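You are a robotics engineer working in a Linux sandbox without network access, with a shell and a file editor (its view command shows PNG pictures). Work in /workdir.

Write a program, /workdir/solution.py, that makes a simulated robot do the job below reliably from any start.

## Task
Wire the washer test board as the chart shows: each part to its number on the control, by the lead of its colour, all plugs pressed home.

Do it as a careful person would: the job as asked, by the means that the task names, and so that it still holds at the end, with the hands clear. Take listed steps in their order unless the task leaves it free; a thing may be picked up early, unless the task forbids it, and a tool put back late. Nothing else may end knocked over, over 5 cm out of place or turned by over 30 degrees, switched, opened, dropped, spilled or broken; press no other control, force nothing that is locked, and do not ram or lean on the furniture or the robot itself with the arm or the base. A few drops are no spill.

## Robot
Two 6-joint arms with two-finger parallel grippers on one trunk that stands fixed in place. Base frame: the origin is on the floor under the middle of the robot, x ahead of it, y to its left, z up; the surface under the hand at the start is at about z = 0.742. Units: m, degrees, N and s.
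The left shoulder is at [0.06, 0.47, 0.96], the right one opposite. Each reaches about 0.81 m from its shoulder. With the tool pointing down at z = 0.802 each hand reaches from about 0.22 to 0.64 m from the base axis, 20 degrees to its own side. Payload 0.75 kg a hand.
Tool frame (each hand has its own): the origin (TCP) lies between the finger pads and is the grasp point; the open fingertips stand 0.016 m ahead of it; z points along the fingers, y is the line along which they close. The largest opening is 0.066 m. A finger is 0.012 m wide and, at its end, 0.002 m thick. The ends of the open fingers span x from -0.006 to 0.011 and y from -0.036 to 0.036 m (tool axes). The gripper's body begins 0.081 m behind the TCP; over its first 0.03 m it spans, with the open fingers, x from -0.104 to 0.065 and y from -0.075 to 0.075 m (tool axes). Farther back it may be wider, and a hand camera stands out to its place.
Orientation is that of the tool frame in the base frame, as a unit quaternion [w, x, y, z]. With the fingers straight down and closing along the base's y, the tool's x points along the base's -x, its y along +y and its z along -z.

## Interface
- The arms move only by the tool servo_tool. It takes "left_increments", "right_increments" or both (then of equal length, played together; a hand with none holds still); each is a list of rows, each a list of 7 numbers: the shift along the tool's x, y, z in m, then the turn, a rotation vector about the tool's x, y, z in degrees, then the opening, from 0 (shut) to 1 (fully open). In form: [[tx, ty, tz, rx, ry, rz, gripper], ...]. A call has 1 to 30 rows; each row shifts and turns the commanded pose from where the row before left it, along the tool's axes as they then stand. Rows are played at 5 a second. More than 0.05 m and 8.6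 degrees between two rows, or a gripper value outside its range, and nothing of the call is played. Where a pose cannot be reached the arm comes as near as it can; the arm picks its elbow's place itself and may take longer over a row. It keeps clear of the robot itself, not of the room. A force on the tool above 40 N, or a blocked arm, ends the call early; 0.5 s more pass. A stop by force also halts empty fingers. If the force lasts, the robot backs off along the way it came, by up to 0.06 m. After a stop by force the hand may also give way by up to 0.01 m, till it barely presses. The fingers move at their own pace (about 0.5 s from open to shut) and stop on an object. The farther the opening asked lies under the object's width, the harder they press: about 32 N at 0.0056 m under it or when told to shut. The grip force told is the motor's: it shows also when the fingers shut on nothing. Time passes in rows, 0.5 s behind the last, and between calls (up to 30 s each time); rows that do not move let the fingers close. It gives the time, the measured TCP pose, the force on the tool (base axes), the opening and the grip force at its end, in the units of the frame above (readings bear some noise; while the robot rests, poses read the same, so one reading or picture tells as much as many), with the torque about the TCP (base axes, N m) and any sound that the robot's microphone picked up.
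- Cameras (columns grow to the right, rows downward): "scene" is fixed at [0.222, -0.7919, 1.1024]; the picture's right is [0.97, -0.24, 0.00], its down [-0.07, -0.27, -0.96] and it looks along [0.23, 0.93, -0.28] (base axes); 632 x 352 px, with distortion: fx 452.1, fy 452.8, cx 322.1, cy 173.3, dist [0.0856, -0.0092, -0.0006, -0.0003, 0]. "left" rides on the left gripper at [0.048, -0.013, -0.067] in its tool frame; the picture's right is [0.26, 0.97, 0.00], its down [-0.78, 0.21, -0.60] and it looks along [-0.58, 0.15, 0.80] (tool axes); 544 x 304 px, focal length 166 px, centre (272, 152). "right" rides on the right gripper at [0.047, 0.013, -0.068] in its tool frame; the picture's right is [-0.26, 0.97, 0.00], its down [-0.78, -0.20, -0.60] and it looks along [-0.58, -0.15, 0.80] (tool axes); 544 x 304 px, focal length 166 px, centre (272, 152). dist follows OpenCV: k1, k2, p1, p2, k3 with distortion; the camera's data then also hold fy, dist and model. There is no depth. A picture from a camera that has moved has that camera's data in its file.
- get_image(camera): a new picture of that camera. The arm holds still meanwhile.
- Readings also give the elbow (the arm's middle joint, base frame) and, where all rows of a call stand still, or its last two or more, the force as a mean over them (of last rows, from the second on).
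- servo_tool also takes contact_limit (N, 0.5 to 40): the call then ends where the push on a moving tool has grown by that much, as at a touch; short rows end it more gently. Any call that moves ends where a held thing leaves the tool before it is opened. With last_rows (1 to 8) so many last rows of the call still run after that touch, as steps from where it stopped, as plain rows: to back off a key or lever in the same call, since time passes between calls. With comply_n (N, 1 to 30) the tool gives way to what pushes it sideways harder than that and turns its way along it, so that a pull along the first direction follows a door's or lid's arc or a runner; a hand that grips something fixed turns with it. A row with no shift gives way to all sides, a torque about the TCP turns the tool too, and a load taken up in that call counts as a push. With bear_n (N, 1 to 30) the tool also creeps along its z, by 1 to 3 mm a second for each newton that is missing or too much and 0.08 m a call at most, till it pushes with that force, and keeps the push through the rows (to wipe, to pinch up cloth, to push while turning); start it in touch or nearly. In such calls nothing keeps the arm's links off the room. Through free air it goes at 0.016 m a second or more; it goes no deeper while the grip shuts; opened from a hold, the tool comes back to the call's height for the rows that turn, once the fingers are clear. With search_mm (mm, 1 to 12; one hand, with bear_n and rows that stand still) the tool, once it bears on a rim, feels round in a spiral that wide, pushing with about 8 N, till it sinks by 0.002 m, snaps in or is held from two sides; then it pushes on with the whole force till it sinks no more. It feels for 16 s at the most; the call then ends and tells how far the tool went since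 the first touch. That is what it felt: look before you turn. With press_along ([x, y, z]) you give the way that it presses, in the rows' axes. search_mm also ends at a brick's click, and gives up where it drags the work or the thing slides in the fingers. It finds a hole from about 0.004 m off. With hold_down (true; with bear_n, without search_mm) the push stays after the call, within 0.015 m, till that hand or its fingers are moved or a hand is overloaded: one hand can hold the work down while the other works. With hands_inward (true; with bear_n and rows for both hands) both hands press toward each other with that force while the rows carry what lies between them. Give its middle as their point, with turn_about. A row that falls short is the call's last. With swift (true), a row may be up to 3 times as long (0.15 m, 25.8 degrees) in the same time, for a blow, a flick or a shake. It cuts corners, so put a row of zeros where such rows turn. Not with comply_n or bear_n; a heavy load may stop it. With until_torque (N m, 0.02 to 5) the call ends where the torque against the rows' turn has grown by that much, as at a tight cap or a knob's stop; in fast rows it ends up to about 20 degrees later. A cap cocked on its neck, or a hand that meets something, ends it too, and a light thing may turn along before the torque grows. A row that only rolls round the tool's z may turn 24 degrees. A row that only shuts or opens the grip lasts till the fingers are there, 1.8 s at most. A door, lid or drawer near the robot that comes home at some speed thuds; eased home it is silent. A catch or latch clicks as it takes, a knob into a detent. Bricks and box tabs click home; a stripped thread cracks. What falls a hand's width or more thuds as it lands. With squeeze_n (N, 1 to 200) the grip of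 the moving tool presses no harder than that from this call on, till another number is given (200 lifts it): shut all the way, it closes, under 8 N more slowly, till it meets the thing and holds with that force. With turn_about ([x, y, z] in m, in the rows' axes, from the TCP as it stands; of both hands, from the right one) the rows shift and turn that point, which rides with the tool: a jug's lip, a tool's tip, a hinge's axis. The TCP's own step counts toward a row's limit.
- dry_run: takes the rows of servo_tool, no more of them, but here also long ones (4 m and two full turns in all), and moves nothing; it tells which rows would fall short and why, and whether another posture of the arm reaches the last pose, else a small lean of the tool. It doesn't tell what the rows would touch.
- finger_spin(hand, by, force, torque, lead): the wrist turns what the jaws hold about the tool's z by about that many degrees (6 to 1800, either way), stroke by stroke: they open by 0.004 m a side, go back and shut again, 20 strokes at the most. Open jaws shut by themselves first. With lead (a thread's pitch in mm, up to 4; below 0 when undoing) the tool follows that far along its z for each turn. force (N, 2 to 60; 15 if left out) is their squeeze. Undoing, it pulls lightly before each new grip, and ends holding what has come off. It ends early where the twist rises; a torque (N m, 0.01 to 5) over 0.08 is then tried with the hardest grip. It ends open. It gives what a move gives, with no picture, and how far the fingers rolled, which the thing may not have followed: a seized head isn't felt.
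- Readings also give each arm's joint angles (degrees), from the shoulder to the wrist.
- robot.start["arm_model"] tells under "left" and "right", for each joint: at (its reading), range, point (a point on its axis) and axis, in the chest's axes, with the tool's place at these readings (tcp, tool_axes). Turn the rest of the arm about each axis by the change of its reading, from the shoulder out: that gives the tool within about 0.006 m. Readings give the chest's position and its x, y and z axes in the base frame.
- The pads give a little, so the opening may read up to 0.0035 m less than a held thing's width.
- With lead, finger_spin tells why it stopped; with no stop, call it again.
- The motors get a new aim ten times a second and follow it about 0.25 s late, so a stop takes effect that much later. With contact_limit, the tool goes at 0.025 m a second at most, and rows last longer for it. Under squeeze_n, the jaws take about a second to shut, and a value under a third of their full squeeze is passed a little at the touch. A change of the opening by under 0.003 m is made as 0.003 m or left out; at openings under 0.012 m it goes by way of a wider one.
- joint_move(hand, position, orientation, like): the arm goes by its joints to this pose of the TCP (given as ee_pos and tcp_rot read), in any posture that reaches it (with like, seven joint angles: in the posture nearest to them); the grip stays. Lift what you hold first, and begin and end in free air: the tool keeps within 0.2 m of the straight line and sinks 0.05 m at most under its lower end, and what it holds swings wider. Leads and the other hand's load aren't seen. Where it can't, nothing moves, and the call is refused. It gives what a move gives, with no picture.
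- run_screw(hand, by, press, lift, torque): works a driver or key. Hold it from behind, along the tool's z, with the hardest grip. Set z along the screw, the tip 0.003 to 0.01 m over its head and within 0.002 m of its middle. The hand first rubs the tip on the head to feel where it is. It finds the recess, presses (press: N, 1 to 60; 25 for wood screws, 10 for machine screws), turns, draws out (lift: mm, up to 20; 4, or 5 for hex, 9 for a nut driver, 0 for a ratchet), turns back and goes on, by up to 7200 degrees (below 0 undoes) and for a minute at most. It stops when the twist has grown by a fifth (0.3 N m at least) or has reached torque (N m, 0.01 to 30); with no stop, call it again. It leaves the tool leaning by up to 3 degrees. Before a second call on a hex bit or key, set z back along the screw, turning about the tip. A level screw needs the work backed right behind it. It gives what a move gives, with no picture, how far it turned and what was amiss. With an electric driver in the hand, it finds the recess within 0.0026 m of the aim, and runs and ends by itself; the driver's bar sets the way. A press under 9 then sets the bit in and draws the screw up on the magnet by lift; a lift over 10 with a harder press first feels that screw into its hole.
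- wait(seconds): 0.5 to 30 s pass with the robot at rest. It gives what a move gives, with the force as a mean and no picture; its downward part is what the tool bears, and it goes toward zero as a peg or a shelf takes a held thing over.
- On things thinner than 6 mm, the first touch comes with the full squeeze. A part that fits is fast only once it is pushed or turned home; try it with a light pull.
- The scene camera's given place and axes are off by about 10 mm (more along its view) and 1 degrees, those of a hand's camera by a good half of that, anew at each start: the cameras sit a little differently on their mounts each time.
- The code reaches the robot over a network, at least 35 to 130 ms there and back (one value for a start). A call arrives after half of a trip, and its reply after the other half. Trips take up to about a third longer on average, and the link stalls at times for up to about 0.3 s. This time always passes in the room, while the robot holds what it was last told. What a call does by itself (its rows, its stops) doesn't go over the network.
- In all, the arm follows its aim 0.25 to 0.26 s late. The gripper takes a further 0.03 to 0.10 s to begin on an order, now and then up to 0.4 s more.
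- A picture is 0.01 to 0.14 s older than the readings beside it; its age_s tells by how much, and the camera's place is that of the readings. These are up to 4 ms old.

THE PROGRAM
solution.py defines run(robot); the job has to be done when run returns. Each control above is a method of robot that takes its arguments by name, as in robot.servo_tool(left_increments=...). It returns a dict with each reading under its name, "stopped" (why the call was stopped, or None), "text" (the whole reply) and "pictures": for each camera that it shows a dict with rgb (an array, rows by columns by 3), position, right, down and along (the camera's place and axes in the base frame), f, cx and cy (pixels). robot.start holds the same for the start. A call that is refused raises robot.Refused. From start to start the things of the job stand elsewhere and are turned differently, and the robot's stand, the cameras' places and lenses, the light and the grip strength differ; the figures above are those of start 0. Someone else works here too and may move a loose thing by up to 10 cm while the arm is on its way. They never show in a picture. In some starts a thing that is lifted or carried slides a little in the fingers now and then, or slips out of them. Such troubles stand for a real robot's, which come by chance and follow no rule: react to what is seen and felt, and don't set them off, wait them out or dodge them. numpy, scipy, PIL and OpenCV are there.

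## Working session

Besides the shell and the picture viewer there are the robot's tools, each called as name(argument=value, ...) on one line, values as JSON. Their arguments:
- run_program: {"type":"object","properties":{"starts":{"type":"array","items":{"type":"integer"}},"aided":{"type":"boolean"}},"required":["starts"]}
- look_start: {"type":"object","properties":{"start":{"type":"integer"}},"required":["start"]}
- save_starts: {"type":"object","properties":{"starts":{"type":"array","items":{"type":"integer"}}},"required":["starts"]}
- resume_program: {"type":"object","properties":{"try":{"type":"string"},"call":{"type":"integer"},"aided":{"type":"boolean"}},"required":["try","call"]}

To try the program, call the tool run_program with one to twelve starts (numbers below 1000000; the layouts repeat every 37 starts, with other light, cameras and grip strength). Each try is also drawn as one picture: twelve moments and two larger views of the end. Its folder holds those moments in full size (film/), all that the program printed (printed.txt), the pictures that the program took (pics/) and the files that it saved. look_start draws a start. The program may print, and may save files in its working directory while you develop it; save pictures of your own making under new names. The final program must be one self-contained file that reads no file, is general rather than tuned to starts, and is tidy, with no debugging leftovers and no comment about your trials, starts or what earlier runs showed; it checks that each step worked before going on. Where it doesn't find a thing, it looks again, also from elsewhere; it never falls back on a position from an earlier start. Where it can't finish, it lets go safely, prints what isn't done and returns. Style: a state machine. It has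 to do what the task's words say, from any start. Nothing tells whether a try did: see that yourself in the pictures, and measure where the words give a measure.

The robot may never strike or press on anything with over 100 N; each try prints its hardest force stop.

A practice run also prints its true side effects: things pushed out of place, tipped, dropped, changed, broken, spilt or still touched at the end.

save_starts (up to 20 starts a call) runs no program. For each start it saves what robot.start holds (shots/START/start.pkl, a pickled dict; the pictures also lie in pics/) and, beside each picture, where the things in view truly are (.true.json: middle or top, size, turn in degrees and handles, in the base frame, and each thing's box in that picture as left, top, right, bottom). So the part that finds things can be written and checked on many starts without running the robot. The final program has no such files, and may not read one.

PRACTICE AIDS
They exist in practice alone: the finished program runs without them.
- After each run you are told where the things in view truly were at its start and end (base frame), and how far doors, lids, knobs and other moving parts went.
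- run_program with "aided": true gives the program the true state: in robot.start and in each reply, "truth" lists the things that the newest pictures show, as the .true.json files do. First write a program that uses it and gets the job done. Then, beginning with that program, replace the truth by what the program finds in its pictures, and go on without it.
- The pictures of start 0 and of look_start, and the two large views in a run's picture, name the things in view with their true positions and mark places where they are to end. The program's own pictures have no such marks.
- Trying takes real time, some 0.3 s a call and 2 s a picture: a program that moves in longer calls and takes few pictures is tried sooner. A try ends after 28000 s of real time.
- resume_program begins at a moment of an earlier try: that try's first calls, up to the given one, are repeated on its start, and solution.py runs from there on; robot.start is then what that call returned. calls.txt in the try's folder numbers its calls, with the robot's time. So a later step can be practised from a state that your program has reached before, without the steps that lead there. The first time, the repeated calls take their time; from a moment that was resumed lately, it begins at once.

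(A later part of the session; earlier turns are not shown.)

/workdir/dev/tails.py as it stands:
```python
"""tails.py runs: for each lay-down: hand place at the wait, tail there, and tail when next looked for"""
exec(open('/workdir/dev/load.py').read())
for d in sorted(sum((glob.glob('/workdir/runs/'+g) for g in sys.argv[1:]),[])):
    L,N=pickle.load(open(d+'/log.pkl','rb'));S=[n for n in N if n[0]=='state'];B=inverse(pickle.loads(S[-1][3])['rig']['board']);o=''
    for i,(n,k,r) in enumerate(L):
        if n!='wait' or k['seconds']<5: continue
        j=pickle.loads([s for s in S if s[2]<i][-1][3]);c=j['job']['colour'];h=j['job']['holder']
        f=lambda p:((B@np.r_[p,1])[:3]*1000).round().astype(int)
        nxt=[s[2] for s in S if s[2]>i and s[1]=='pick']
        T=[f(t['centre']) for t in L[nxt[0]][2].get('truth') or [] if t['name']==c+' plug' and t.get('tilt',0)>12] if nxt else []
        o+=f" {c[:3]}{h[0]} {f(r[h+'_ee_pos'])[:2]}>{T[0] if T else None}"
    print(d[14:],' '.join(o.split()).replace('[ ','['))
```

```bash
cd /workdir && cat src/60_plugs.py; cat dev/build.py; tail -60 solution.py
```

```text
# ---------------------------------------------------------------- seeing the plugs

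# Plug frame (mm): origin in the middle of the body, z toward the metal tip, y along the wide side.
BODY = np.array([6, 9, 12])
TIP = np.array([3, 6, 21])
# The middle of the fingers' pads in the tool frame.
PAD = np.array([3.5, 0, 11]) * MM
# For each colour: its direction in the chroma plane, and where it begins to count and counts in full.
HUES = {"red": (-5, 0.2, 0.65), "green": (-143, 0.12, 0.55), "blue": (133, 0.2, 0.55), "yellow": (-82, 0.3, 0.8)}


def plug_outline(with_tip):
    outline = Outline()
    outline.box(*((-half, half) for half in BODY - 0.3), 1.5)
    if with_tip:
        outline.box((-TIP[0], TIP[0]), (-TIP[1], TIP[1]), (BODY[2], TIP[2]), 1.2)
    return outline


def plug_probes():
    """Pairs of points on and around a plug: sideways (in its half widths, plus mm), along it, toward the eye."""
    body, beside = ([(*aside, z, 0) for z in (-7, 0, 7)] for aside in ((0.5, 0), (1, 2.5)))
    tip, around = [(0.2, 0, 17.5, 2)], [(0.6, 3.5, 19, 0), (0, 3, 26.5, 0), (1, 0, -18, 0)]
    cable, verge = ([(0, step, z, 0) for z in (-19, -24, -29, -34)] for step in (0, 5.5))
    return np.array(body + beside + tip + around + cable + verge)[:, None] * [[1, 1, 1, 1], [-1, -1, 1, 1]]


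PLUG, PLUG_BODY = plug_outline(True), plug_outline(False)
PROBES = plug_probes().reshape(-1, 4)


def likeness(view, colour):
    """For each pixel: how much it looks like this colour's lead, and a tint that speaks against that."""
    if colour not in view.maps:
        if colour in HUES:
            angle, low, high = HUES[colour]
            along, across = np.moveaxis(view.chroma @ turn(Z, angle)[:2, :2], -1, 0)
            layers = ramp(along - 1.2 * np.abs(across), low, high), np.zeros_like(along)
        else:
            layers = 5.5 - view.light, ramp(norm(view.chroma), 0.2, 0.5)
        view.maps = {colour: np.dstack(layers).astype(np.float32)}
    return view.maps[colour]


def plug_contrast(views, colour, poses):
    """How well a plug at each pose stands out in the views, up to 1: by its tip, sides, ends and cable."""
    total, weight = np.zeros((5, len(poses))), 0.5
    for view in views:
        in_camera = inverse(view.pose) @ poses
        eyes = place(inverse(in_camera))
        toward = unit(eyes * [1, 1, 0])[:, None]
        aside = np.cross(Z, toward)
        widths = (np.abs(aside) @ BODY * PROBES[:, 0] + PROBES[:, 1])[..., None]
        pixels = view.project(carry(in_camera, (widths * aside + PROBES[:, 2:3] * Z + PROBES[:, 3:] * toward) * MM))
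        values, tint = sample(likeness(view, colour), pixels).T.reshape(2, -1, 2, len(poses))
        body, beside, (tip,), (by_tip, ahead, behind), cable, verge = np.split(values, [3, 6, 7, 10, 14])
        sides, rear = (np.maximum(step, -0.4 * step).mean(0) for step in (body - beside, body[0] - behind))
        cues = [body.min((0, 1)) - tip.max(0), *(sides + by_tip - tip), rear + (ahead - tip).mean(0),
                np.minimum(cable - verge, 0.6).mean((0, 1)) + np.maximum((cable - verge).min(1), 0).mean(0)]
        cues = np.tanh(2.5 * (cues - body.std((0, 1)))) - tint[[0, 1, 2, 6]].mean((0, 1))
        weights = ramp(sample(view.clear, pixels[:, :14]).mean(1), 0.6, 1)
        weights *= np.minimum(1, 0.22 * norm(eyes[:, :2]) / norm(eyes) ** 2) ** 2
        total, weight = total + weights * cues, weight + weights
    return (total / weight).mean(0) - (total / weight).std(0) / 2


def fit_plug(views, pose, spread, reaches=(5, 3)):
    """Lay the plug's edges on the views, each of which may be a little off; gives the pose and the fit."""
    def in_camera(view, values):
        first = 6 + 2 * views.index(view)
        drift = np.c_[values[:, first:first + 2], np.zeros(len(values))]
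        return shift(drift) @ inverse(view.pose) @ pose @ twist(values[:, :6])

    fit = fit_edges(views, PLUG, in_camera, np.diag([*spread] + [0.6 * MM] * 2 * len(views)), reaches)
    return pose @ twist(fit.values[:6]), fit


def fit_held(views, tool, held):
    """The pose in the tool's frame of a plug between the pads, where it can slide and pivot; and the fit."""
    closing = np.abs(held[1, :3])
    spread = np.r_[(2 - 1.7 * closing ** 2) * MM, (0.5 + 4 * closing + 4 * closing[:2].min() * Z) * DEG]
    found = []
    for changes in (lattice((0, 4, -4), [0], [0]), lattice([0], (0, 5, -5), np.arange(-60, 61, 12)),
                    lattice([0], (0, 8, -8), wrap(np.arange(72, 290, 12)))):
        for across, along, angle in changes:
            start = shift(PAD + across * MM * X) @ turn(Y, angle) @ shift(-PAD) @ held @ shift(along * MM * Z)
            pose, fit = fit_plug(views, tool @ start, spread, (9, 4, 3))
            found.append((fit.share - (abs(across) + abs(along)) / 300 - abs(angle) / 1500, pose, fit))
        _, pose, fit = max(found, key=lambda entry: entry[0])
        if fit.share > (0.57 if len(found) < 4 else 0.47):
            break
    return inverse(tool) @ pose, fit


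def seat_gap(view, board, socket):
    """How far a plug stands above its home in this socket; None if the view does not show one there."""
    pivot = inverse(view.pose) @ board @ shift(np.array([*socket, -4]) * MM)
    spread = np.diag([0.4 * MM, 0.4 * MM, 3 * MM] + [2 * DEG] * 3)
    fit = fit_edges([view], PLUG_BODY, lambda _, values: pivot @ twist(values) @ shift(17.5 * MM * Z), spread, (7, 4, 3))
    note("seat", socket, fit.values[2] / MM + 1.5, fit.share)  #D
    return fit.values[2] + 1.5 * MM if fit.share > 0.42 else None


def views_of(views, position, most=5):
    """The nearest views that show a place."""
    shown = [view for view in views if sample(view.clear, view.pixels(position[None]))[0] > 0.99]
    return sorted(shown, key=lambda view: norm(place(view.pose) - position))[:most]


def locate_plug(views, colour, guess):
    """The pose of a loose plug near a guess, and how sure that is."""
    spread = np.array([2 * MM] * 3 + [8 * DEG] * 2 + [0])
    found, _ = climb(lambda values: plug_contrast(views, colour, guess @ twist(values)), np.zeros((2, 6)), spread)
    poses, fits = zip(*(fit_plug(views, rough @ turn(Z, roll), [2 * MM] * 3 + [7 * DEG] * 2 + [14 * DEG], (6, 4, 3))
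                        for rough in (guess, guess @ twist(found[0])) for roll in (0, 45, 90, 135)))
    sureness = 0.7 * np.array([fit.share for fit in fits]) + 0.3 * plug_contrast(views, colour, np.array(poses))
    return poses[sureness.argmax()], sureness.max()


def plug_guesses(views, colour, board, likely):
    """Poses of what may be loose plugs, the best first, from blobs in the views laid onto level planes."""
    xs, ys = np.arange(-170, 330, 4), np.arange(-480, 480, 4)
    blobs = []
    for level in (7, 18, 30, 52):
        points = carry(board, lattice(xs, ys, [TABLE_Z + level]) * MM).reshape(len(xs), len(ys), 3)
        total, weight = 0, 1e-6
        for view in views:
            pixels, sight = view.pixels(points), place(view.pose) - points
            weights = sample(view.clear, pixels) * (0.2 * sight[..., 2] / (sight ** 2).sum(-1)) ** 2
            total, weight = total + weights[..., None] * sample(likeness(view, colour), pixels), weight + weights
        spot, ground = (cv2.GaussianBlur(total, (0, 0), size) / cv2.GaussianBlur(weight, (0, 0), size)[..., None]
                        for size in (0.8, 4))
        strength = np.tanh(5 * (spot - ground)[..., 0]) * (1 - spot[..., 1]) * ramp(weight, 0.05, 0.8)
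        blobs.append(np.c_[points[strength > 0.1], strength[strength > 0.1]])
    blobs = np.vstack(blobs)
    if not len(blobs):
        return []

    def score(poses):
        return plug_contrast(views, colour, poses) * likely(place(poses))

    places = blobs[np.argsort(-blobs[:, 3] * likely(blobs[:, :3]))[:1200], :3]
    starts = shift(places)[:, None] @ turn(Z, np.arange(0, 360, 10)) @ turn(Y, (-92, -125) * 18)
    scores = np.array([plug_contrast(views, colour, poses) for poses in starts.swapaxes(0, 1)]) * likely(places)
    starts = spaced(starts.reshape(-1, 4, 4)[np.argsort(-scores.T.ravel())[:500]], 12 * MM)[:24]
    found, scores = climb(lambda values: score(twist(values)), untwist(starts),
                          np.array([2.5 * MM] * 3 + [14 * DEG] * 3), brood=40)
    return spaced(twist(found), 14 * MM)[:min(5, (scores > 0.25).sum())]


def spaced(poses, distance):
    """The plug poses without those whose ends both lie this near to an earlier one's."""
    ends, kept = carry(poses, np.outer([1, -1], BODY * Z * MM)), [0]
    for index in range(1, len(poses)):
        if norm(ends[kept] - ends[index]).max(1).min() > distance:
            kept.append(index)
    return poses[kept]
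"""build solution.py from src/*.py; --debug (log), --main file, --set 'code', --resume run_dir index (state at or before log index)"""
import sys,glob,pickle
a=sys.argv[1:]
src=''.join(open(f).read() for f in sorted(glob.glob('/workdir/src/*.py')))
if '--main' in a: src+='\n\n'+open(a[a.index('--main')+1]).read()
if '--set' in a: src+='\n\n'+a[a.index('--set')+1]+'\n'
if '--resume' in a:
    i=a.index('--resume');L,N=pickle.load(open(a[i+1]+'/log.pkl','rb'))
    st=[n for n in N if n[0]=='state' and n[2]<=int(a[i+2])][-1]
    src+='\nRESUME=%r\n'%((st[1],st[3]),);print('resume state',st[1],'log index',st[2])
if '--debug' in a: src+='\n\n'+open('/workdir/dev/debug.py').read()
else: src=''.join(l for l in src.splitlines(True) if not l.rstrip().endswith('#D'))
open('/workdir/solution.py','w').write(src)
compile(src,'solution.py','exec')
print(len(src.splitlines()),'lines')
    o=job.arms.robot.get_image(camera='scene');B=inverse(job.rig.board)
    note('tail',*[(B@np.r_[t['centre'],1])[:3]/MM for t in o['truth'] if t['name'].startswith(job.colour)])
_play=Arms.play
def _p(s,paths,**k):
    n=len(next(iter(paths.values())))
    for a in range(0,n,6):
        _play(s,{h:p[a:a+6] for h,p in paths.items()},**k);_tail(JOB)
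    return True
def _w(s,t):
    for _ in range(int(t/2)): s.reply=s.robot.wait(seconds=1.8);_tail(JOB)
_c=Job.carry
def _cc(s):
    globals()['JOB']=s;Arms.play=_p;Arms.wait=_w;_tail(s);_c(s)
Job.carry=_cc

RESUME=('carry', b'\x80\x04\x95I:\x00\x00\x00\x00\x00\x00}\x94(\x8c\x03rig\x94}\x94(\x8c\x06errors\x94}\x94(\x8c\x04left\x94\x8c\x16numpy._core.multiarray\x94\x8c\x0c_reconstruct\x94\x93\x94\x8c\x05numpy\x94\x8c\x07ndarray\x94\x93\x94K\x00\x85\x94C\x01b\x94\x87\x94R\x94(K\x01K\x03K\x06\x86\x94h\t\x8c\x05dtype\x94\x93\x94\x8c\x02f8\x94\x89\x88\x87\x94R\x94(K\x03\x8c\x01<\x94NNNJ\xff\xff\xff\xffJ\xff\xff\xff\xffK\x00t\x94b\x89C\x90\xeb8\x1c}\xd7\xad\xda\xbfGu\xffFH=\xd5\xbfi\xab*n\x87Y\xdd\xbf7\xfb\x18S\x02\n\xe1?\x1dvI\n\x99\x94\x04@\xb7\xbe\x94zsp\xf5?\x1b2N\xc5\xc1v(?\x91\xdc\x16\xa3\xb9*\x10\xbf\x90\xb1&T\x12EP\xbf\x90\x8d1\xf3F\x1f+?f\x1cb\x81\x12,\x82?\xcdD=\x8f\xd5Yj?\xa8m\xd1_f\xcd:\xbf\xd7\xf2\xa2\xc9\x8d\xd5\x18\xbf\xef\xdd\xb1\x04\xb3\x17A?\xf0\x9bn\x18V\x9dp?\xb2,i\xea\xa1\x9eo\xbff3\xbdaT\xa6M\xbf\x94t\x94b\x8c\x05right\x94h\x08h\x0bK\x00\x85\x94h\r\x87\x94R\x94(K\x01K\x03K\x06\x86\x94h\x15\x89C\x90B\xf9\xb1*G\xb2\xd6?\xd7\xc3\xc8.Y\x1f\xbe?\xd7\x05\xbf?\x1a\x87\xbe\xbf\x1d\x84\xe0\xd5\xae\xae\xc1\xbfp{\xb7\\\x80\x89\xe4\xbf\xeeLK\x86\xb4W\xfd\xbf\xa8\xfd\xc0\x1fkw(\xbf\xed\x19 \xe6\xd6*\x10?DI\x06{DEP?r\xad\xb2\xd4ymW?\xb7\xef-!\xaf\xb0c?g!\x00\xae\xe6qf?\x8c L\xee\xe9\x9d)\xbf\xef\xc7V~\xbd\xe8\xd2\xbe5\x0e9\x87\x18\xcaB?\x9a\xc0\x1d\x9e\xf6\xb0t\xbf\xa5\x8d\xe9A\x9eyw\xbf\r\xb8\x1a~\x8b\xbdS\xbf\x94t\x94bu\x8c\tsightings\x94}\x94(h\x05]\x94(h\x08h\x0bK\x00\x85\x94h\r\x87\x94R\x94(K\x01K\x06\x85\x94h\x15\x89C0\xe3w\xeb\xf0\xef\xbdJ@\x92S>\x8d9\xeeB@;+\xc8\xfa\xd9\x90C@\xce\xfa\x8e\xe0\xe5\r\xb8?M\xd9\xa7\xd2\xce\xdfY@\x00\x00\x00\x00\x00\xc0J@\x94t\x94bh\x08h\x0bK\x00\x85\x94h\r\x87\x94R\x94(K\x01K\x04K\x04\x86\x94h\x15\x89C\x80\xfa\x1cR\xc6\xe5\x95\xd9\xbf&6\xaa\x07RO\xed?\xc4\x96Ur\x87\x16\xa2?\xf9\x05\x8bK4o\xc5\xbf7\x0f\xf8O\xc0h\xe8?\x13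 \xec\xe5{\xe8\xd3?Z\r\x92\xd3.$\xe2?\x9c\xc3C\xc1\x11\xc1\xc7\xbf\x87\x9b\x13\xf6\xbbC\xe0?\xc9L\xfb\xc2\xc2:\xd0?\x8c\x98k\x05(V\xea\xbf\xf4\x19=\xae\xfd\xa2\xce?\x00\x00\x00\x00\x00\x00\x00\x00\x00\x00\x00\x00\x00\x00\x00\x00\x00\x00\x00\x00\x00\x00\x00\x00\x00\x00\x00\x00\x00\x00\xf0?\x94t\x94bh\x08h\x0bK\x00\x85\x94h\r\x87\x94R\x94(K\x01K\x06K\x06\x86\x94h\x15\x88B \x01\x00\x00\xf1y8"\xf6\xdc\xa0@\x00\x00\x00\x00\x00\x00\x00\x00\x00\x00\x00\x00\x00\x00\x00\x00\x00\x00\x00\x00\x00\x00\x00\x00\x00\x00\x00\x00\x00\x00\x00\x00\x00\x00\x00\x00\x00\x00\x00\x002\xf3\xc7W\t\rb@\'t\xf7\x85\x8f\x03\x9f@\x00\x00\x00\x00\x00\x00\x00\x00\x00\x00\x00\x00\x00\x00\x00\x00\x00\x00\x00\x00\x00\x00\x00\x00\x00\x00\x00\x00\x00\x00\x00\x00\x11\xdfC\xc8^\xc4t@\xaa\x04\x7f\x9d\xfe\x0b\x81\xc0\xd0\x9d[@\xc8\xad\x93@\x00\x00\x00\x00\x00\x00\x00\x00\x00\x00\x00\x00\x00\x00\x00\x00\x00\x00\x00\x00\x00\x00\x00\x00Q@\xcf\x0flX\x18@KS\xbfDYlC@\xfd\xfe\x0bV>\x82Y\xc0\xa0\x04\xf1\xb9\xe3\xa4h@\x00\x00\x00\x00\x00\x00\x00\x00\x00\x00\x00\x00\x00\x00\x00\x00\x9b\xc2Rl\xe5\xb4G\xc07\xad\xb3*\xfc\xd4-@\x83\xd5xa\xe4R_\xc0\xa9x\xfed?\xd2J@\x05\x17\xdc\x05\x0e\xff`@\x00\x00\x00\x00\x00\x00\x00\x00W\x83\x80\xa9\x93\xcc:\xc0\xa2$\xda\xf5\xfbFJ@Mm\xe3\x80\xefKG@\x10\x8c\xe5\x9ay\x80&@1~E\xe0P\x92O@\xbdK\\\x876Hv@\x94t\x94b\x87\x94h\x08h\x0bK\x00\x85\x94h\r\x87\x94R\x94(K\x01K\x06\x85\x94h\x15\x89C0l\xa0\x7f8x\x05K@\n\x1a\xf1\\g\xf0E@\x02\xc3\xb5Xe\x0cF@\x94\xf9\xf7\xaa^B\x17@e\xc2\xa4:\x95\x80T@\xcd\xcc\xcc\xcc\xcc\xacS@\x94t\x94bh\x08h\x0bK\x00\x85\x94h\r\x87\x94R\x94(K\x01K\x04K\x04\x86\x94h\x15\x89C\x80\x16M\xaf\xc9\x8a\n\xe8\xbfm\xbb\x14\xe4\xe0\xc0\xe4?\xb0\x9e\x9f\xc0,O\xbf\xbf\x19P\xbd\xfd\xed\xe1\xa0\xbf&VGr\xfb\xe4\xe0?\xa7~)?\x07u\xe6?\x0cRa\xb5W\x9c\xde?\xf8\xc9\xdd\xd2\xe1\xe0\xc4\xbf\xe2\xe8\xfb\xd5sX\xd9?\x18\xd9\x98Eo\xdd\xd2?g\x0bA/\x1d\xd4\xeb\xbf\xb2\xcd\xe1\xcbh\x84\xc7?\x00\x00\x00\x00\x00\x00\x00\x00\x00\x00\x00\x00\x00\x00\x00\x00\x00\x00\x00\x00\x00\x00\x00\x00\x00\x00\x00\x00\x00\x00\xf0?\x94t\x94bh\x08h\x0bK\x00\x85\x94h\r\x87\x94R\x94(K\x01K\x06K\x06\x86\x94h\x15\x88B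 \x01\x00\x00\x03R\xd6\x95!\x85\xa1@\x00\x00\x00\x00\x00\x00\x00\x00\x00\x00\x00\x00\x00\x00\x00\x00\x00\x00\x00\x00\x00\x00\x00\x00\x00\x00\x00\x00\x00\x00\x00\x00\x00\x00\x00\x00\x00\x00\x00\x00\x8a\xce\xbe\xfe\xc4yR@f\x0f\xd0\xe4Zj\xa0@\x00\x00\x00\x00\x00\x00\x00\x00\x00\x00\x00\x00\x00\x00\x00\x00\x00\x00\x00\x00\x00\x00\x00\x00\x00\x00\x00\x00\x00\x00\x00\x00\xbb\x9e\xe6\x0fRNo@\xab\x0e\xe0 $\x86b\xc0\xa8\x9a\xc4\r\x12\xb9\x99@\x00\x00\x00\x00\x00\x00\x00\x00\x00\x00\x00\x00\x00\x00\x00\x00\x00\x00\x00\x00\x00\x00\x00\x00\x113\x966\x8d\xa7*\xc0Y\xbf\x0b\xe9I\xbaM@\xaa\xa0K\xdf_\x01\xf9?\x8dF\xe2\xfbM\x8aj@\x00\x00\x00\x00\x00\x00\x00\x00\x00\x00\x00\x00\x00\x00\x00\x00R\xdd]B\xd1=O\xc0\xba\xf5 \xa4\x1292@\xd0G\x02\x8c\x1f`a\xc0\x19\xa6\xa5\x8c\xac\x9cR@\xe3j\xb7b\xa9]c@\x00\x00\x00\x00\x00\x00\x00\x00\xddS\xee-\xaa\xfcK\xc0\xc6\x1d\xd1t\x96\xb3I@\x03]y\xdbSuP@P\x97\xe0t\x9d[R\xc0\xf6\xbb\xcb\x8c\x1c\x14Q@T\x0f`-\xd1#w@\x94t\x94b\x87\x94h\x08h\x0bK\x00\x85\x94h\r\x87\x94R\x94(K\< truncated 27171 characters >\x00\x00\x00\x00\x00\x00\x00\x00\x00\x00\x00\x00p0j+\xf9mK\xc0\xf0\xf5g\x07Gm;\xc00\xc0Bxk\x8fG\xc0Z*\x98\xcc\xb1\x99"@X\xed\x82<<\xdfc@\x00\x00\x00\x00\x00\x00\x00\x00\x9b\xce\x91\xf6\xfe\xe9N@>\xaa6\x84A.I@@\xc5\xcbJ#}2\xc0\xd5}eB1\xf5&@\xb7\xc1\xf9\x93\xe0\xceM\xc0\x89\x01SsV\x81r@\x94t\x94b\x87\x94h\x08h\x0bK\x00\x85\x94h\r\x87\x94R\x94(K\x01K\x06\x85\x94h\x15\x89C0\xe0l\xb9\xc1\xe1\x1a?@u\x0e\'\xd0\xe4].\xc0\xdf4\x9e\x13\x10)`@\xbf\xe3\xb5\x97\'\xc6\xdf\xbf\x14P\x92Z\xee\x84P@fffff\xe63\xc0\x94t\x94bh\x08h\x0bK\x00\x85\x94h\r\x87\x94R\x94(K\x01K\x04K\x04\x86\x94h\x15\x89C\x80\xde\xf2\xa4\xa8\x0c\xf9\xe6\xbf\xc2\xdf\xf9\x0e\x98F\xe6?y\x84\x03\x8607y\xbf\xbc2W\xaf\x81H\xc0?\x16\x02\x7fH%\x9c\xe1?\xda\xffn\xff9U\xe2?\xf0RTS\xdao\xe3?\x8cS\xcd\xdcV\x7f\xb2?\xbct\xeb\x14WI\xdb?\x97\x984\xd8\xd6\xb0\xdb?\xdfi\xd0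,yk\xe9\xbf\x1e\xe5\x7f\xa1I\xdf\xd4?\x00\x00\x00\x00\x00\x00\x00\x00\x00\x00\x00\x00\x00\x00\x00\x00\x00\x00\x00\x00\x00\x00\x00\x00\x00\x00\x00\x00\x00\x00\xf0?\x94t\x94bh\x08h\x0bK\x00\x85\x94h\r\x87\x94R\x94(K\x01K\x06K\x06\x86\x94h\x15\x88B \x01\x00\x00\xe6\x12\x8d\xdb(\x91\x9c@\x00\x00\x00\x00\x00\x00\x00\x00\x00\x00\x00\x00\x00\x00\x00\x00\x00\x00\x00\x00\x00\x00\x00\x00\x00\x00\x00\x00\x00\x00\x00\x00\x00\x00\x00\x00\x00\x00\x00\x00\xe4\xb1W\x92\xc60q\xc0s\x13F\x92\x9b\xd7\x99@\x00\x00\x00\x00\x00\x00\x00\x00\x00\x00\x00\x00\x00\x00\x00\x00\x00\x00\x00\x00\x00\x00\x00\x00\x00\x00\x00\x00\x00\x00\x00\x00\xd3tQ\x1cd\x98~@u\x14\xca\xa9\xd6|\x8a@:\n\xfc\xea\xfd\x8f\x92@\x00\x00\x00\x00\x00\x00\x00\x00\x00\x00\x00\x00\x00\x00\x00\x00\x00\x00\x00\x00\x00\x00\x00\x00\xa0E\x1e\x1c\x96\xc0>\xc0\xd1qSp{\x00F\xc0V\xc7\xdb^\xed\x9aM@\xcf\xcf\xee\xdd\xfcdh@\x00\x00\x00\x00\x00\x00\x00\x00\x00\x00\x00\x00\x00\x00\x00\x00s\xd1\xb9\xfe\x83LH\xc0+\x96\xf0f\x0c\xfa\x1e\xc0\x83\xbddA\xf5\xfeU\xc0=E\x89]\xf2$\'@z\xb1\x1d\x05E\xacb@\x00\x00\x00\x00\x00\x00\x00\x00\x8eO\xb9v\xeeEV@\x9d\x0fWaO{@@\x0fGrng\xeb?\xc0\x83\xa5G\xe5\xff\x12N\xc0\xd5:j\xe2\x14\x9dH\xc0\xfe\xd0\xe5\x96\xc2&p@\x94t\x94b\x87\x94h\x08h\x0bK\x00\x85\x94h\r\x87\x94R\x94(K\x01K\x06\x85\x94h\x15\x89C0\xc0\xff\x08xF\xa8L@\xbb\x10\xf9\x8c\xf9\xbb+@8))\xa3=\xc8]@\x94\xda\xd1z\xce>E\xc0\xda.\x00`\x11vE@\x9a\x99\x99\x99\x99YX@\x94t\x94bh\x08h\x0bK\x00\x85\x94h\r\x87\x94R\x94(K\x01K\x04K\x04\x86\x94h\x15\x89C\x80:\x11\x93Z\xd5\xab\xcb?*\xd2\x0b\x8eN\x07\xef?\xc4\xccm\xa7\x7fA\xbd?\xd0F\xcd\xb5"\x1f\xb1?\x9d\xb9\xa2\xb0c\xb9\xd7?*\xde\xcd\xdcFK\xc8\xbf\x9a\x05\x15\x94\xcf\x17\xed?\x1c\xd0\x0b4\x02\r\xb2\xbf\x89gZHe\xe7\xec?\xc1\xb7i\xf7+\xbc\xc3\xbfJI\xf8^B\xa1\xd9\xbf\xd6E!\xbdh9\xba?\x00\x00\x00\x00\x00\x00\x00\x00\x00\x00\x00\x00\x00\x00\x00\x00\x00\x00\x00\x00\x00\x00\x00\x00\x00\x00\x00\x00\x00\x00\xf0?\x94t\x94bh\x08h\x0bK\x00\x85\x94h\r\x87\x94R\x94(K\x01K\x06K\x06\x86\x94h\x15\x88B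 \x01\x00\x00H\x89\xdf\xfa\xd0\xd0\xa1@\x00\x00\x00\x00\x00\x00\x00\x00\x00\x00\x00\x00\x00\x00\x00\x00\x00\x00\x00\x00\x00\x00\x00\x00\x00\x00\x00\x00\x00\x00\x00\x00\x00\x00\x00\x00\x00\x00\x00\x00D0\xab_F\xb2V\xc0\xfe\xe4\xcc\xed\xabC\xa2@\x00\x00\x00\x00\x00\x00\x00\x00\x00\x00\x00\x00\x00\x00\x00\x00\x00\x00\x00\x00\x00\x00\x00\x00\x00\x00\x00\x00\x00\x00\x00\x00&\x1ap^\x88\x85r@\x7f7e@\xe3{X@\x9c\x15\x98\xafw{\xa1@\x00\x00\x00\x00\x00\x00\x00\x00\x00\x00\x00\x00\x00\x00\x00\x00\x00\x00\x00\x00\x00\x00\x00\x00\x10\x92\xb4\xbd\x0eg\x19\xc0d\x1e\xfc\x87PeG@\x1a\xfc7\xf4=\xca2\xc0\x1e.*\xf5D\x85y@\x00\x00\x00\x00\x00\x00\x00\x00\x00\x00\x00\x00\x00\x00\x00\x00\x19\x1e\xb7Y\xb3\x0e$@p\x8f\xaa\x0b\xc6z)@\\\xf0\x1c\xee\x8e|S\xc0\x8d\xe5\x13\xd1\xa5\xbeT\xc0\x18\xd18\xbc\xd0\x96u@\x00\x00\x00\x00\x00\x00\x00\x00\x19|\x02V\x18\xb8,@\xb9\x01C\xdb\\fD@\xdc\xdc\xcf\xcf\xdad\x18@\x85Z\x91<,\x9c^\xc0\xe2i\xa3\xdbN\x8a+\xc0\xf0Y\x8c\xf1 \xf2x@\x94t\x94b\x87\x94h\x08h\x0bK\x00\x85\x94h\r\x87\x94R\x94(K\x01K\x06\x85\x94h\x15\x89C0\x11\xaf\xd1\x05\x0f\x06B@\xf6\xe1\xe4~\xf086@\xf3\xe0>%t\xc8Y@\xc8Wr\xbe\xb7\x1b;\xc0\x94\xc0\x02\xba\xb65D@\x9a\x99\x99\x99\x99\xd9O@\x94t\x94bh\x08h\x0bK\x00\x85\x94h\r\x87\x94R\x94(K\x01K\x04K\x04\x86\x94h\x15\x89C\x80\n\xf9\xe8)#e\xcc?\xca]\xed\xc3 \r\xef?\x90\xb6\x08\x87\x8a\x8f\xb8?\x99P\xe6\xaa\xa2\xc9\xb1?\xe6\xb3\xd4\rX.\xdd?\x7f\x84d\x8f~X\xc8\xbfs\x93\xa5\xcax\xd2\xeb?a\x93I\xe5\x13u\xc1\xbf\xa1D`\xa0\xcb\x94\xeb?\xd1\xb0}\xb3\xae\x16\xc3\xbf\xbd\xca\xe1\x1b*\x04\xdf\xbf\x10\xa6\xa9\x92\xf3U\x8b\xbf\x00\x00\x00\x00\x00\x00\x00\x00\x00\x00\x00\x00\x00\x00\x00\x00\x00\x00\x00\x00\x00\x00\x00\x00\x00\x00\x00\x00\x00\x00\xf0?\x94t\x94bh\x08h\x0bK\x00\x85\x94h\r\x87\x94R\x94(K\x01K\x06K\x06\x86\x94h\x15\x88B \x01\x00\x00\xea\xb7\xc3[m\xa7\xa0@\x00\x00\x00\x00\x00\x00\x00\x00\x00\x00\x00\x00\x00\x00\x00\x00\x00\x00\x00\x00\x00\x00\x00\x00\x00\x00\x00\x00\x00\x00\x00\x00\x00\x00\x00\x00\x00\x00\x00\x00+\x08\x9a\xafr~f\xc03\x1c\xc7\xd9\x88?\x9f@\x00\x00\x00\x00\x00\x00\x00\x00\x00\x00\x00\x00\x00\x00\x00\x00\x00\x00\x00\x00\x00\x00\x00\x00\x00\x00\x00\x00\x00\x00\x00\x00b=\xbb*\xb0\xae|@W\x9d\xce<\x02|d@\x8b\xa0\x16J\xc3\xa9\x9b@\x00\x00\x00\x00\x00\x00\x00\x00\x00\x00\x00\x00\x00\x00\x00\x00\x00\x00\x00\x00\x00\x00\x00\x00*]\x91|L\x90\x1b\xc0"\x94\\e\xec\xd8U@W\x7fR\xbbq\xf8F\xc0\xe0f\xe2\xc9\x19\x96p@\x00\x00\x00\x00\x00\x00\x00\x00\x00\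x00\x00\x00\x00\x00\x00\x00DY\xb6F|\x8dR\xc0\x12\xef\xee\xe6T\xc38\xc0\xf2\x88\x83\x00-\xe7l\xc0\xb3\x86\x96\xda8\x91\x18\xc0S\x91\xb5\xcfw\x01T@\x00\x00\x00\x00\x00\x00\x00\x00\x1d\x9a\xfa\xdd\xdb!O@zB\x92\x00\x83\xbdi@\x8c\xde\x00\x06\xc9)F\xc00\xcf\x81.\xaa\xf3k\xc0\xef\xa4M\xd4%\xa8?\xc0\xee\xdf\xc9"[4j@\x94t\x94b\x87\x94h\x08h\x0bK\x00\x85\x94h\r\x87\x94R\x94(K\x01K\x06\x85\x94h\x15\x89C0+{\x86*\xc5\x03I@\xa8\xe1\n\x9b\xec\nE@G:p\x1f\xb3zQ@.\xb5\x9dU\xbc0?\xc02\xe6;nE\xf5K@\x9a\x99\x99\x99\x99yR@\x94t\x94bh\x08h\x0bK\x00\x85\x94h\r\x87\x94R\x94(K\x01K\x04K\x04\x86\x94h\x15\x89C\x80Ea\x16\xb3<k\xca?C>\x1b,Y\x18\xef?\xedK\xe7/\xf2\\\xbd?\x85\xff\xb0\x82j\xf7\xb4\xbf\xf1\x0bP\xd5Cp\xd8?\xa1)\x17\x85\xca\r\xc8\xbf;\x17\xe7k\x14\xf5\xec?\x82R\x85<\x85\xe0\xb8\xbf\x87\x85<3\x07\xd4\xec?\x13\xef\x0e\xb5\xfcL\xc2\xbfh\x8d\xaa\x0c\xd4:\xda\xbfegA"\x86\xada\xbf\x00\x00\x00\x00\x00\x00\x00\x00\x00\x00\x00\x00\x00\x00\x00\x00\x00\x00\x00\x00\x00\x00\x00\x00\x00\x00\x00\x00\x00\x00\xf0?\x94t\x94bh\x08h\x0bK\x00\x85\x94h\r\x87\x94R\x94(K\x01K\x06K\x06\x86\x94h\x15\x88B \x01\x00\x00G\x1f\xc1\nB\xb7\xa1@\x00\x00\x00\x00\x00\x00\x00\x00\x00\x00\x00\x00\x00\x00\x00\x00\x00\x00\x00\x00\x00\x00\x00\x00\x00\x00\x00\x00\x00\x00\x00\x00\x00\x00\x00\x00\x00\x00\x00\x00\xe0r\xfa\x06\xb9"P\xc0\xb2mw\x9d\x99+\x9f@\x00\x00\x00\x00\x00\x00\x00\x00\x00\x00\x00\x00\x00\x00\x00\x00\x00\x00\x00\x00\x00\x00\x00\x00\x00\x00\x00\x00\x00\x00\x00\x00\x9e\x16\x1f\x06\x8c\xces@~\x17s\x0e\x88\x00E@\xe9a\xd6\x9eE\xdc\x9d@\x00\x00\x00\x00\x00\x00\x00\x00\x00\x00\x00\x00\x00\x00\x00\x00\x00\x00\x00\x00\x00\x00\x00\x00e\t\xf1\x97\xbd\x11\x04@\xaa\xf9\xfc}\xa4\xcf^@\\F\x06\r\x14y\x8f\xbf|\'\xc9t\xb3\xfct@\x00\x00\x00\x00\x00\x00\x00\x00\x00\x00\x00\x00\x00\x00\x00\x00\xe3D\x81\x88\x0f\x04M\xc0\xc1\xb93t\xab\xba\x06\xc0&P\xb4\xfb\xb6em\xc0\xf5$\x81\\\xb83.\xc0\xe2\x1a\xe2sDEa@\x00\x00\x00\x00\x00\x00\x00\x00\xcf\xd0F\xb2\x911G@C\xd4Hx\xe6\xfcd@\xd4f\xe4j\xe0\xf1I\xc0\x7fK%\xccT\xf9k\xc0\x8b\xa3\x15\x05&sH\xc0\xcb#\xf9\xcf1#s@\x94t\x94b\x87\x94eu\x8c\x05mount\x94}\x94(h\x05h\x08h\x0bK\x00\x85\x94h\r\x87\x94R\x94(K\x01K\x04K\x04\x86\x94h\x15\x89C\x80\xbb\x83\xafB\x00\xf9\xd0?\xf9a@\x14>\xdf\xe8\xbf~d\xe1\xd2\x1cB\xe2\xbf9\xc1\xf3\xc3/\xae\xa9?\xc7\xba\xd9\xcf\x8e\xda\xee?\xc1\x1e\xf65T\xf2\xca?\xaf@\xa1\xbc\xaa\xa7\xc4?\x97\xbcf\x9czq\x90\xbf\x137#r\xa3\xbbu\xbf\xfa\xaaD\xac@\xf9\xe2\xbfz\xf2c\x08\x85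\xc4\xe9??\x85\xad]\xc38\xb2\xbf\x00\x00\x00\x00\x00\x00\x00\x00\x00\x00\x00\x00\x00\x00\x00\x00\x00\x00\x00\x00\x00\x00\x00\x00\x00\x00\x00\x00\x00\x00\xf0?\x94t\x94bh\x1ah\x08h\x0bK\x00\x85\x94h\r\x87\x94R\x94(K\x01K\x04K\x04\x86\x94h\x15\x89C\x80qy\x18K\xa67\xcf\xbf6\xcf\xf2d}\xe9\xe8\xbf`ne\x0e\x99\x81\xe2\xbfx\xa0bg\x0e\x10\xab?b\x02\xcc\xbe\xa0\x08\xef??v\xc5\x7f\xf3\xf6\xc8\xbf\x9e\xdc\xf9\xfbN\xbe\xc2\xbf\x907\xac=\x98\x00\x87?Cw\x01\x95<\xbdS?q\xb0\xbb\xf2\x18\x17\xe3\xbf\n\x98?^\x93\xae\xe9?\xd9\x07\x17W\x96\x81\xb1\xbf\x00\x00\x00\x00\x00\x00\x00\x00\x00\x00\x00\x00\x00\x00\x00\x00\x00\x00\x00\x00\x00\x00\x00\x00\x00\x00\x00\x00\x00\x00\xf0?\x94t\x94bu\x8c\x05board\x94h\x08h\x0bK\x00\x85\x94h\r\x87\x94R\x94(K\x01K\x04K\x04\x86\x94h\x15\x89C\x80\x9b?izC\xcd\xef?E\xa9\xb3(\x99r\xbc?\x00\x00\x00\x00\x00\x00\x00\x00\x91\xee\x00\x7f\xf2\x9b\xd6?E\xa9\xb3(\x99r\xbc\xbf\x9b?izC\xcd\xef?\x00\x00\x00\x00\x00\x00\x00\x00\x8a\xec$\x97\x85"\xbd\xbf\x00\x00\x00\x00\x00\x00\x00\x00\x00\x00\x00\x00\x00\x00\x00\x00\x00\x00\x00\x00\x00\x00\xf0?\xc4O\xa4\xd7(g\xe9?\x00\x00\x00\x00\x00\x00\x00\x00\x00\x00\x00\x00\x00\x00\x00\x00\x00\x00\x00\x00\x00\x00\x00\x00\x00\x00\x00\x00\x00\x00\xf0?\x94t\x94bu\x8c\x04arms\x94}\x94(\x8c\x03aim\x94}\x94(h\x05h\x08h\x0bK\x00\x85\x94h\r\x87\x94R\x94(K\x01K\x06\x85\x94h\x15\x89C0E\t\xc8\xf8\x03\xdeR@\xecs\xe3"\x8cL6@\xc4\xfc\x9b\xfc\xbe\xf2Q@\x9fkgz\xfeT\\\xc0>\x89Dz\xdeEE@\xb3\xf0\xd3J\\\xc5-@\x94t\x94bh\x1ah\x08h\x0bK\x00\x85\x94h\r\x87\x94R\x94(K\x01K\x06\x85\x94h\x15\x89C0>\xda\xe8\xbad\x884@>^\xf9"g\\3\xc0v\xeb\xb0\x12\xd9_]@\xac=M\x18P\xc7\xd1\xbf\xaa\x99\x14\x88\x11\xa0T@_\x9f\x8a\x14\xe5\xf56@\x94t\x94bu\x8c\x05slack\x94}\x94(h\x05h\x08h\x0bK\x00\x85\x94h\r\x87\x94R\x94(K\x01K\x06\x85\x94h\x15\x89C0\xecQ\xb8\x1e\x85\xeb\xd1\xbf\xcd\xcc\xcc\xcc\xcc\xcc\xe4?\xe1z\x14\xaeG\xe1\xda\xbf333333\xc3?pmEO\xack\xaf\xbf\x00\x00\x00\x00\x00\x00\xd0?\x94t\x94bh\x1ah\x08h\x0bK\x00\x85\x94h\r\x87\x94R\x94(K\x01K\x06\x85\x94h\x15\x89C0\xecQ\xb8\x1e\x85\xeb\xd1?\x8d\xe8%`\xc8X\xe4\xbf\xe1z\x14\xaeG\xe1\xda?333333\xc3\xbf\xb8\x1e\x85\xebQ\xb8\xbe\xbf\x00\x00\x00\x00\x00\x00\xd0?\x94t\x94bu\x8c\x07opening\x94}\x94(h\x05K\x00h\x1aG?\xa0bM\xd2\xf1\xa9\xfcuu\x8c\x03job\x94}\x94(\x8c\x06seated\x94\x8f\x94(K\x00J\xb8\xff\xff\xff\x86\x94K\x00K\x90\x86\x94G@`\xd6fffffK4\x86\x94G@`\xd6fffffJ\x98\xff\xff\xff\x86\x94\x90\x8c\x05stuck\x94\x8f\x94\x8c\x0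5loose\x94}\x94(\x8c\x06yellow\x94]\x94h\x08h\x0bK\x00\x85\x94h\r\x87\x94R\x94(K\x01K\x03\x85\x94h\x15\x89C\x18-oY\x9d\x1a\xa3\xd7?\xac>\x0e\xf7{\r\x9e?\xa2\xc8\xdb.8_\xea?\x94t\x94ba\x8c\x03red\x94]\x94(h\x08h\x0bK\x00\x85\x94h\r\x87\x94R\x94(K\x01K\x03\x85\x94h\x15\x89C\x18\xd2\x80\xbf\xdc}\x87\xd2?e\xaf\x08\xea\x15\x8a\xd5\xbf\xaef\xab\xf22%\xe8?\x94t\x94bh\x08h\x0bK\x00\x85\x94h\r\x87\x94R\x94(K\x01K\x03\x85\x94h\x15\x89C\x18\xdd\xc0\x06\\\x12r\xd5?d"\xda%\xdfz\xd6\xbf>\xc1\x89\xb2C&\xe8?\x94t\x94be\x8c\x04blue\x94]\x94(h\x08h\x0bK\x00\x85\x94h\r\x87\x94R\x94(K\x01K\x03\x85\x94h\x15\x89C\x18\x92IJ\x98\x04\x05\xd6?\xaf4\x83v@\x0c\xc0?\xb2\x11g\xd6\xed%\xe8?\x94t\x94bh\x08h\x0bK\x00\x85\x94h\r\x87\x94R\x94(K\x01K\x03\x85\x94h\x15\x89C\x18\x12\xe2/\xa2e\x1a\xd3?\x87^\xd3_I\xb9\xc1?\xcc\x12\xe0lb%\xe8?\x94t\x94be\x8c\x05green\x94]\x94h\x08h\x0bK\x00\x85\x94h\r\x87\x94R\x94(K\x01K\x03\x85\x94h\x15\x89C\x18m\xd9?\xe5Z\x1b\xd6?\\\xc3\xc7\xac\x11\xba\xc7\xbf\xdb\x80\xda\xc9I^\xea?\x94t\x94ba\x8c\x05black\x94]\x94(h\x08h\x0bK\x00\x85\x94h\r\x87\x94R\x94(K\x01K\x03\x85\x94h\x15\x89C\x18\xe1\xaf\x8fs\xe9d\xdc?\x04v\x90lBr\xc4?\x12\x949+\x93!\xe8?\x94t\x94bh\x08h\x0bK\x00\x85\x94h\r\x87\x94R\x94(K\x01K\x03\x85\x94h\x15\x89C\x18L\xeb\x14Y\x05Z\xd9?\xc5&m]\xf7H\xc5?\xf4(Tv\xdb\x1e\xe8?\x94t\x94beu\x8c\x05tries\x94}\x94(j\x01\x02\x00\x00K\x01j\x02\x02\x00\x00K\x01K\x00KH\x86\x94K\x01G@`\xd6fffffKh\x86\x94K\x00K\x00K\x00\x86\x94K\x00G@`\xd6fffffJ\xcc\xff\xff\xff\x86\x94K\x00j\x00\x02\x00\x00K\x01j\x03\x02\x00\x00K\x01K\x00Jp\xff\xff\xff\x86\x94K\x00G@`\xd6fffffK\x00\x86\x94K\x00u\x8c\x05turns\x94]\x94\x8c\x06misses\x94]\x94\x8c\x06passes\x94K\x01\x8c\x06colour\x94j\x10\x02\x00\x00\x8c\x06socket\x94jD\x02\x00\x00\x8c\x08inserter\x94h\x05\x8c\x04plug\x94h\x08h\x0bK\x00\x85\x94h\r\x87\x94R\x94(K\x01K\x04K\x04\x86\x94h\x15\x89C\x800\xb5\xad\x10\xb8\xe8\xa0?~\xc6\xba\xad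;\xcc\xca\xbf\xf0\x8a\x99[\xe3E\xef?\xb7\t\xe7\x1b\xb8\x9f\xd6?,\x01\xf4_\xe3\xef\xef?\x10 \xfa\xe2\r:\xae?`\xe5\xfa\xf4\xe8\x95\x95\xbf\x98\xc3\x83\xf4\xf5\x7f\xb6\xbf\x08\xebt=\xcfG\xab\xbf\xc2\xf8\x19h\xd8;\xef?\x86i\xf7\xfd\xa0\xfe\xca?\x07\xbc\x07xQ\xfc\xf3?\x00\x00\x00\x00\x00\x00\x00\x00\x00\x00\x00\x00\x00\x00\x00\x00\x00\x00\x00\x00\x00\x00\x00\x00\x00\x00\x00\x00\x00\x00\xf0?\x94t\x94b\x8c\x06anchor\x94N\x8c\x06holder\x94h\x05\x8c\x04held\x94h\x08h\x0bK\x00\x85\x94h\r\x87\x94R\x94(K\x01K\x04K\x04\x86\x94h\x15\x89C\x80\xcbi5\x13$\xb9\xeb?\x00\x00\x00\x00\x00\x00\x00\x00_\x87E\x98\xc6\xf6\xdf?\x80\x07\n\xd6\xf40x?\x00\x00\x00\x00\x00\x00\x00\x00\x00\x00\x00\x00\x00\x00\xf0?\x00\x00\x00\x00\x00\x00\x00\x00\x00\x00\x00\x00\x00\x00\x00\x00_\x87E\x98\xc6\xf6\xdf\xbf\x00\x00\x00\x00\x00\x00\x00\x00\xcbi5\x13$\xb9\xeb?@\xbb\xf7.\xcb\x8f\x8e?\x00\x00\x00\x00\x00\x00\x00\x00\x00\x00\x00\x00\x00\x00\x00\x00\x00\x00\x00\x00\x00\x00\x00\x00\x00\x00\x00\x00\x00\x00\xf0?\x94t\x94buu.')


import pickle as _pk, time as _tm, zlib as _zl
_run=run
NOTES=[]
TRACE=[]
def note(*a):
    f=lambda x:('%.3g'%x if isinstance(x,float) else '['+' '.join('%.1f'%v if abs(v)<20 else '%.0f'%v for v in x)+']' if isinstance(x,np.ndarray) else str(x))
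    t=[o['time'] for _,_,o in SPY.log if 'time' in o][-1]
    TRACE.append('%d t%.0f '%(len(SPY.log)-1,t)+' '.join(map(f,a)))
def mmdeg(T): return untwist(T)/([MM]*3+[DEG]*3)
def shot(tag,views,pose):
    for v in views: NOTES.append(('shot',tag,v.index,inverse(v.pose)@pose,v.pose))
def snap(job,name):
    NOTES.append(('state',name,len(SPY.log)-1,_pk.dumps(dict(rig=vars(job.rig),arms={k:v for k,v in vars(job.arms).items() if k in('aim','slack','opening')},job={k:v for k,v in vars(job).items() if k not in('rig','arms','plan','views')}))))
class _Spy:
    def __init__(s,r): s.r=r;s.start=r.start;s.Refused=r.Refused;s.log=[('start',{},r.start)]
    def __getattr__(s,n):
        f=getattr(s.r,n)
        def g(**k):
            try: o=f(**k)
            except s.Refused as e:
                s.log.append((n,dict(k),{'refused':str(e)}));raise
            s.log.append((n,dict(k),o));return o
        return g
def run(robot):
    np.set_printoptions(suppress=True,linewidth=220,precision=3)
    spy=_Spy(robot);t=_tm.time();c=_tm.process_time()
    globals()['SPY']=spy
    try: _run(spy)
    finally:
        L=[]
        for n,k,o in spy.log:
            o=dict(o)
            if o.get('pictures'): o['pictures']={c_:dict(p,rgb=cv2.imencode('.png',np.asarray(p['rgb']))[1]) for c_,p in o['pictures'].items()}
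            L.append((n,k,o))
        open('trace.txt','w').write('\n'.join(TRACE)+'\n')
        _pk.dump((L,NOTES),open('log.pkl','wb'))
        print('real %.0f s, cpu %.0f s, pics %d'%(_tm.time()-t,_tm.process_time()-c,sum(n=='get_image' for n,_,_ in L)))
def resume(job,robot):
    if 'RESUME' not in globals(): return None
    name,blob=RESUME;d=_pk.loads(blob)
    vars(job.rig).update(d['rig']);vars(job.arms).update(d['arms']);seated=d['job'].pop('seated');vars(job).update(d['job']);job.seated.update(seated);job.views=[]
    return getattr(job,name)
```

```bash
cd /workdir && cut -c1-200 runs/030_start47/trace.txt
```

```text
1 t443 tail [-75 17.6 308] [-65 16.7 128]
3 t445 tail [-76 27 373] [-63 21 194]
5 t447 tail [-83 91 361] [-74 64 187]
7 t449 tail [-74 160 349] [-74 130 178]
9 t451 tail [-47 225 333] [-56 198 163]
11 t453 tail [-4.2 296 293] [6.6 380 341] [-21 268 123]
13 t454 tail [6.7 325 266] [5.2 392 335] [-2.0 313 90]
15 t457 tail [11.1 339 256] [5.2 392 335] [7.7 343 78]
17 t459 tail [12.8 342 253] [5.2 392 335] [9.8 351 75]
19 t462 tail [12.5 344 252] [5.2 392 335] [10.6 353 74]
21 t464 tail [17.5 327 138] [5.1 393 201] [10.3 355 -25]
23 t466 tail [9.8 261 59] [1.8 341 83] [7.1 339 -33]
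25 t468 tail [9.1 195 36] [2.3 175 98] [7.1 339 -33]
27 t470 tail [32 126 52] [2.7 73 105] [-5.0 267 -34]
29 t472 tail [45 99 55] [2.7 73 105] [0.5 218 -32]
31 t474 tail [51 98 24] [2.0 69 51] [-0.4 217 -34]
```

View /workdir/runs/030_start47/film.png

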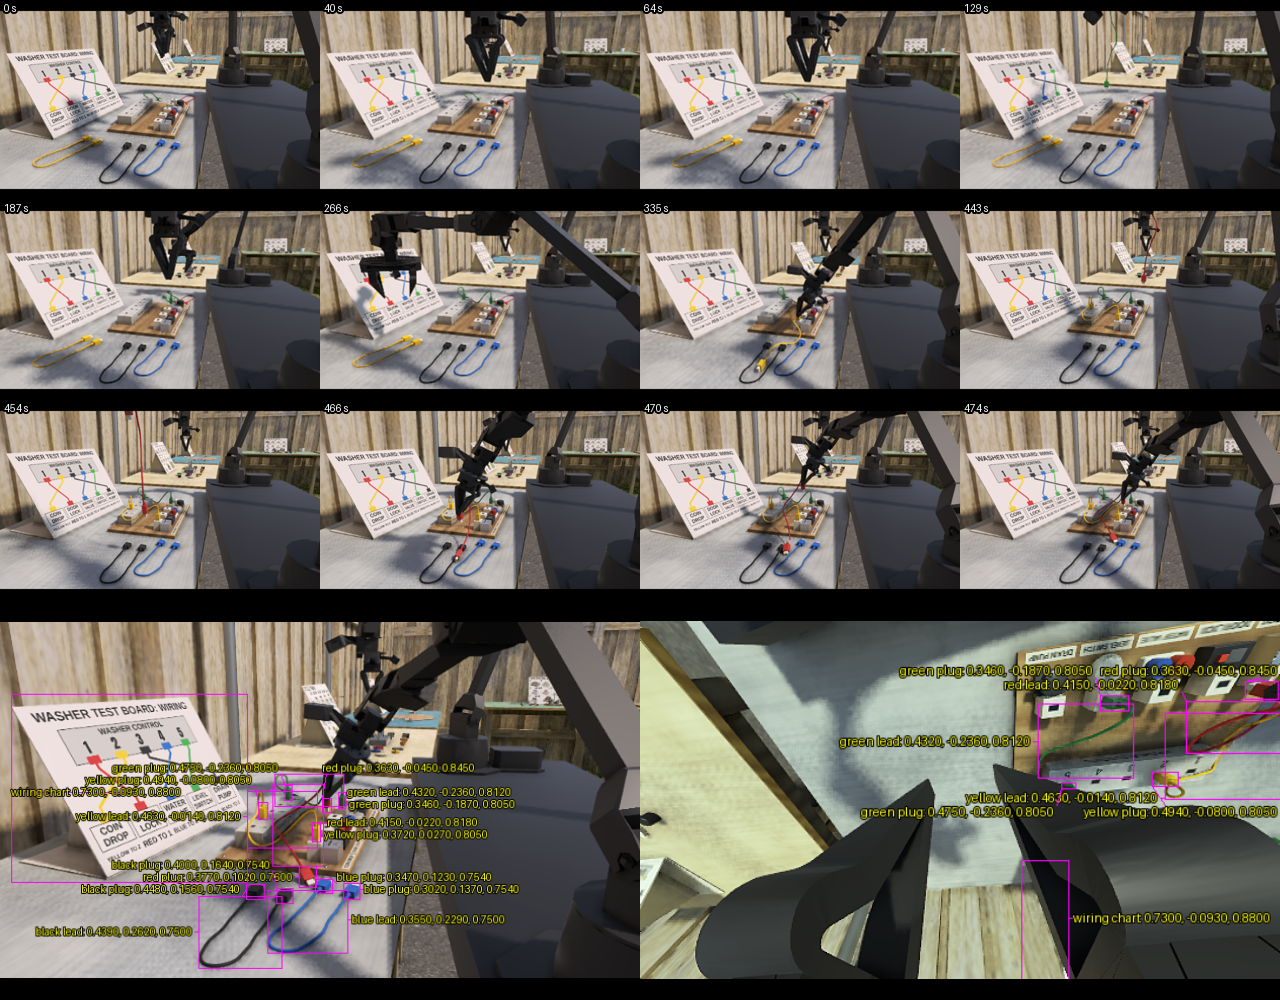

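```bash
cd /workdir && python3 dev/tails.py '029_*' 2>&1 | cut -c1-170 | head -50; cat dev/stats.py | head -60
```

```text
029_start43 grer [-9 -402]>[90 -318 -39] yell [-3 415]>[28 401 -30] redl [-26 391]>[45 260 -36] blar [-8 -430]>[-1 -271 -31] blur [68 -387]>[83 -257 -39]
029_start47 grer [-7 -394]>[87 -319 -39] yell [2 417]>[33 396 -35] redl [1 386]>[-1 223 -36] blar [-10 -420]>[65 -327 -40] blur [93 -374]>[128 -203 -30]
029_start54 grer [-9 -391]>[-1 -267 -40] yell [-7 426]>[8 345 -40] redl [-8 396]>[-35 209 -35] blar [-8 -421]>[6 -241 -36] blur [94 -376]>[121 -200 -30]
029_start57 grer [6 -391]>[91 -277 -39] redl [-2 397]>[-4 296 -33] blar [2 -416]>[116 -255 -39] blur [102 -368]>[189 -230 -35]
029_start59 grer [-28 -405]>[60 -337 -38] yell [19 419]>[-29 254 -37] redl [17 391]>[14 194 -31] blar [-29 -433]>[-8 -403 -35] blul [2 316]>[-35 234 -29]
029_start64 yell [1 423]>[35 353 -35] redl [-3 391]>[-21 203 -35] blar [-8 -421]>[-8 -223 -34] blur [94 -374]>[134 -204 -31]
029_start73 grer [-24 -396]>[73 -295 -41] yell [-3 425]>[43 397 -36] redl [16 396]>[3 261 -33] blar [-2 -424]>[157 -220 -41] blul [1 325]>[-8 236 -37]
"""stats.py runglob: per-socket summary"""
import sys,glob,re
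for d in sorted(sum((glob.glob('/workdir/runs/'+g) for g in sys.argv[1:]),[])):
    try: T=open(d+'/trace.txt').read().splitlines()
    except: continue
    o=''
    for l in T:
        w=l.split()
        if len(w)<3: continue
        k=w[2]
        if k=='=====': o+=' |'+w[0]+w[3][:3]+('P' if '(0,' in l else 'C')+':'
        elif k=='seen': o+='s' if '|' in o else ''
        elif k=='pick': o+='p'
        elif k=='shut': g=float(w[4]);o+='W' if 14<g<18.5 else 'N' if 8<g<=14 else '(%.0f)'%g
        elif k=='meet': o+='m'
        elif k=='hover': o+='h'
        elif k=='pressed': o+=('S' if 'search' in l else '' if float(w[3])<10 else '.')+('!' if 'True' in l else '')
        elif k=='MISHAP': o+='#'
        elif k=='no': o+='X'
    print(d[14:],re.sub('s{4,}',lambda m:'s%d'%len(m[0]),o))
```

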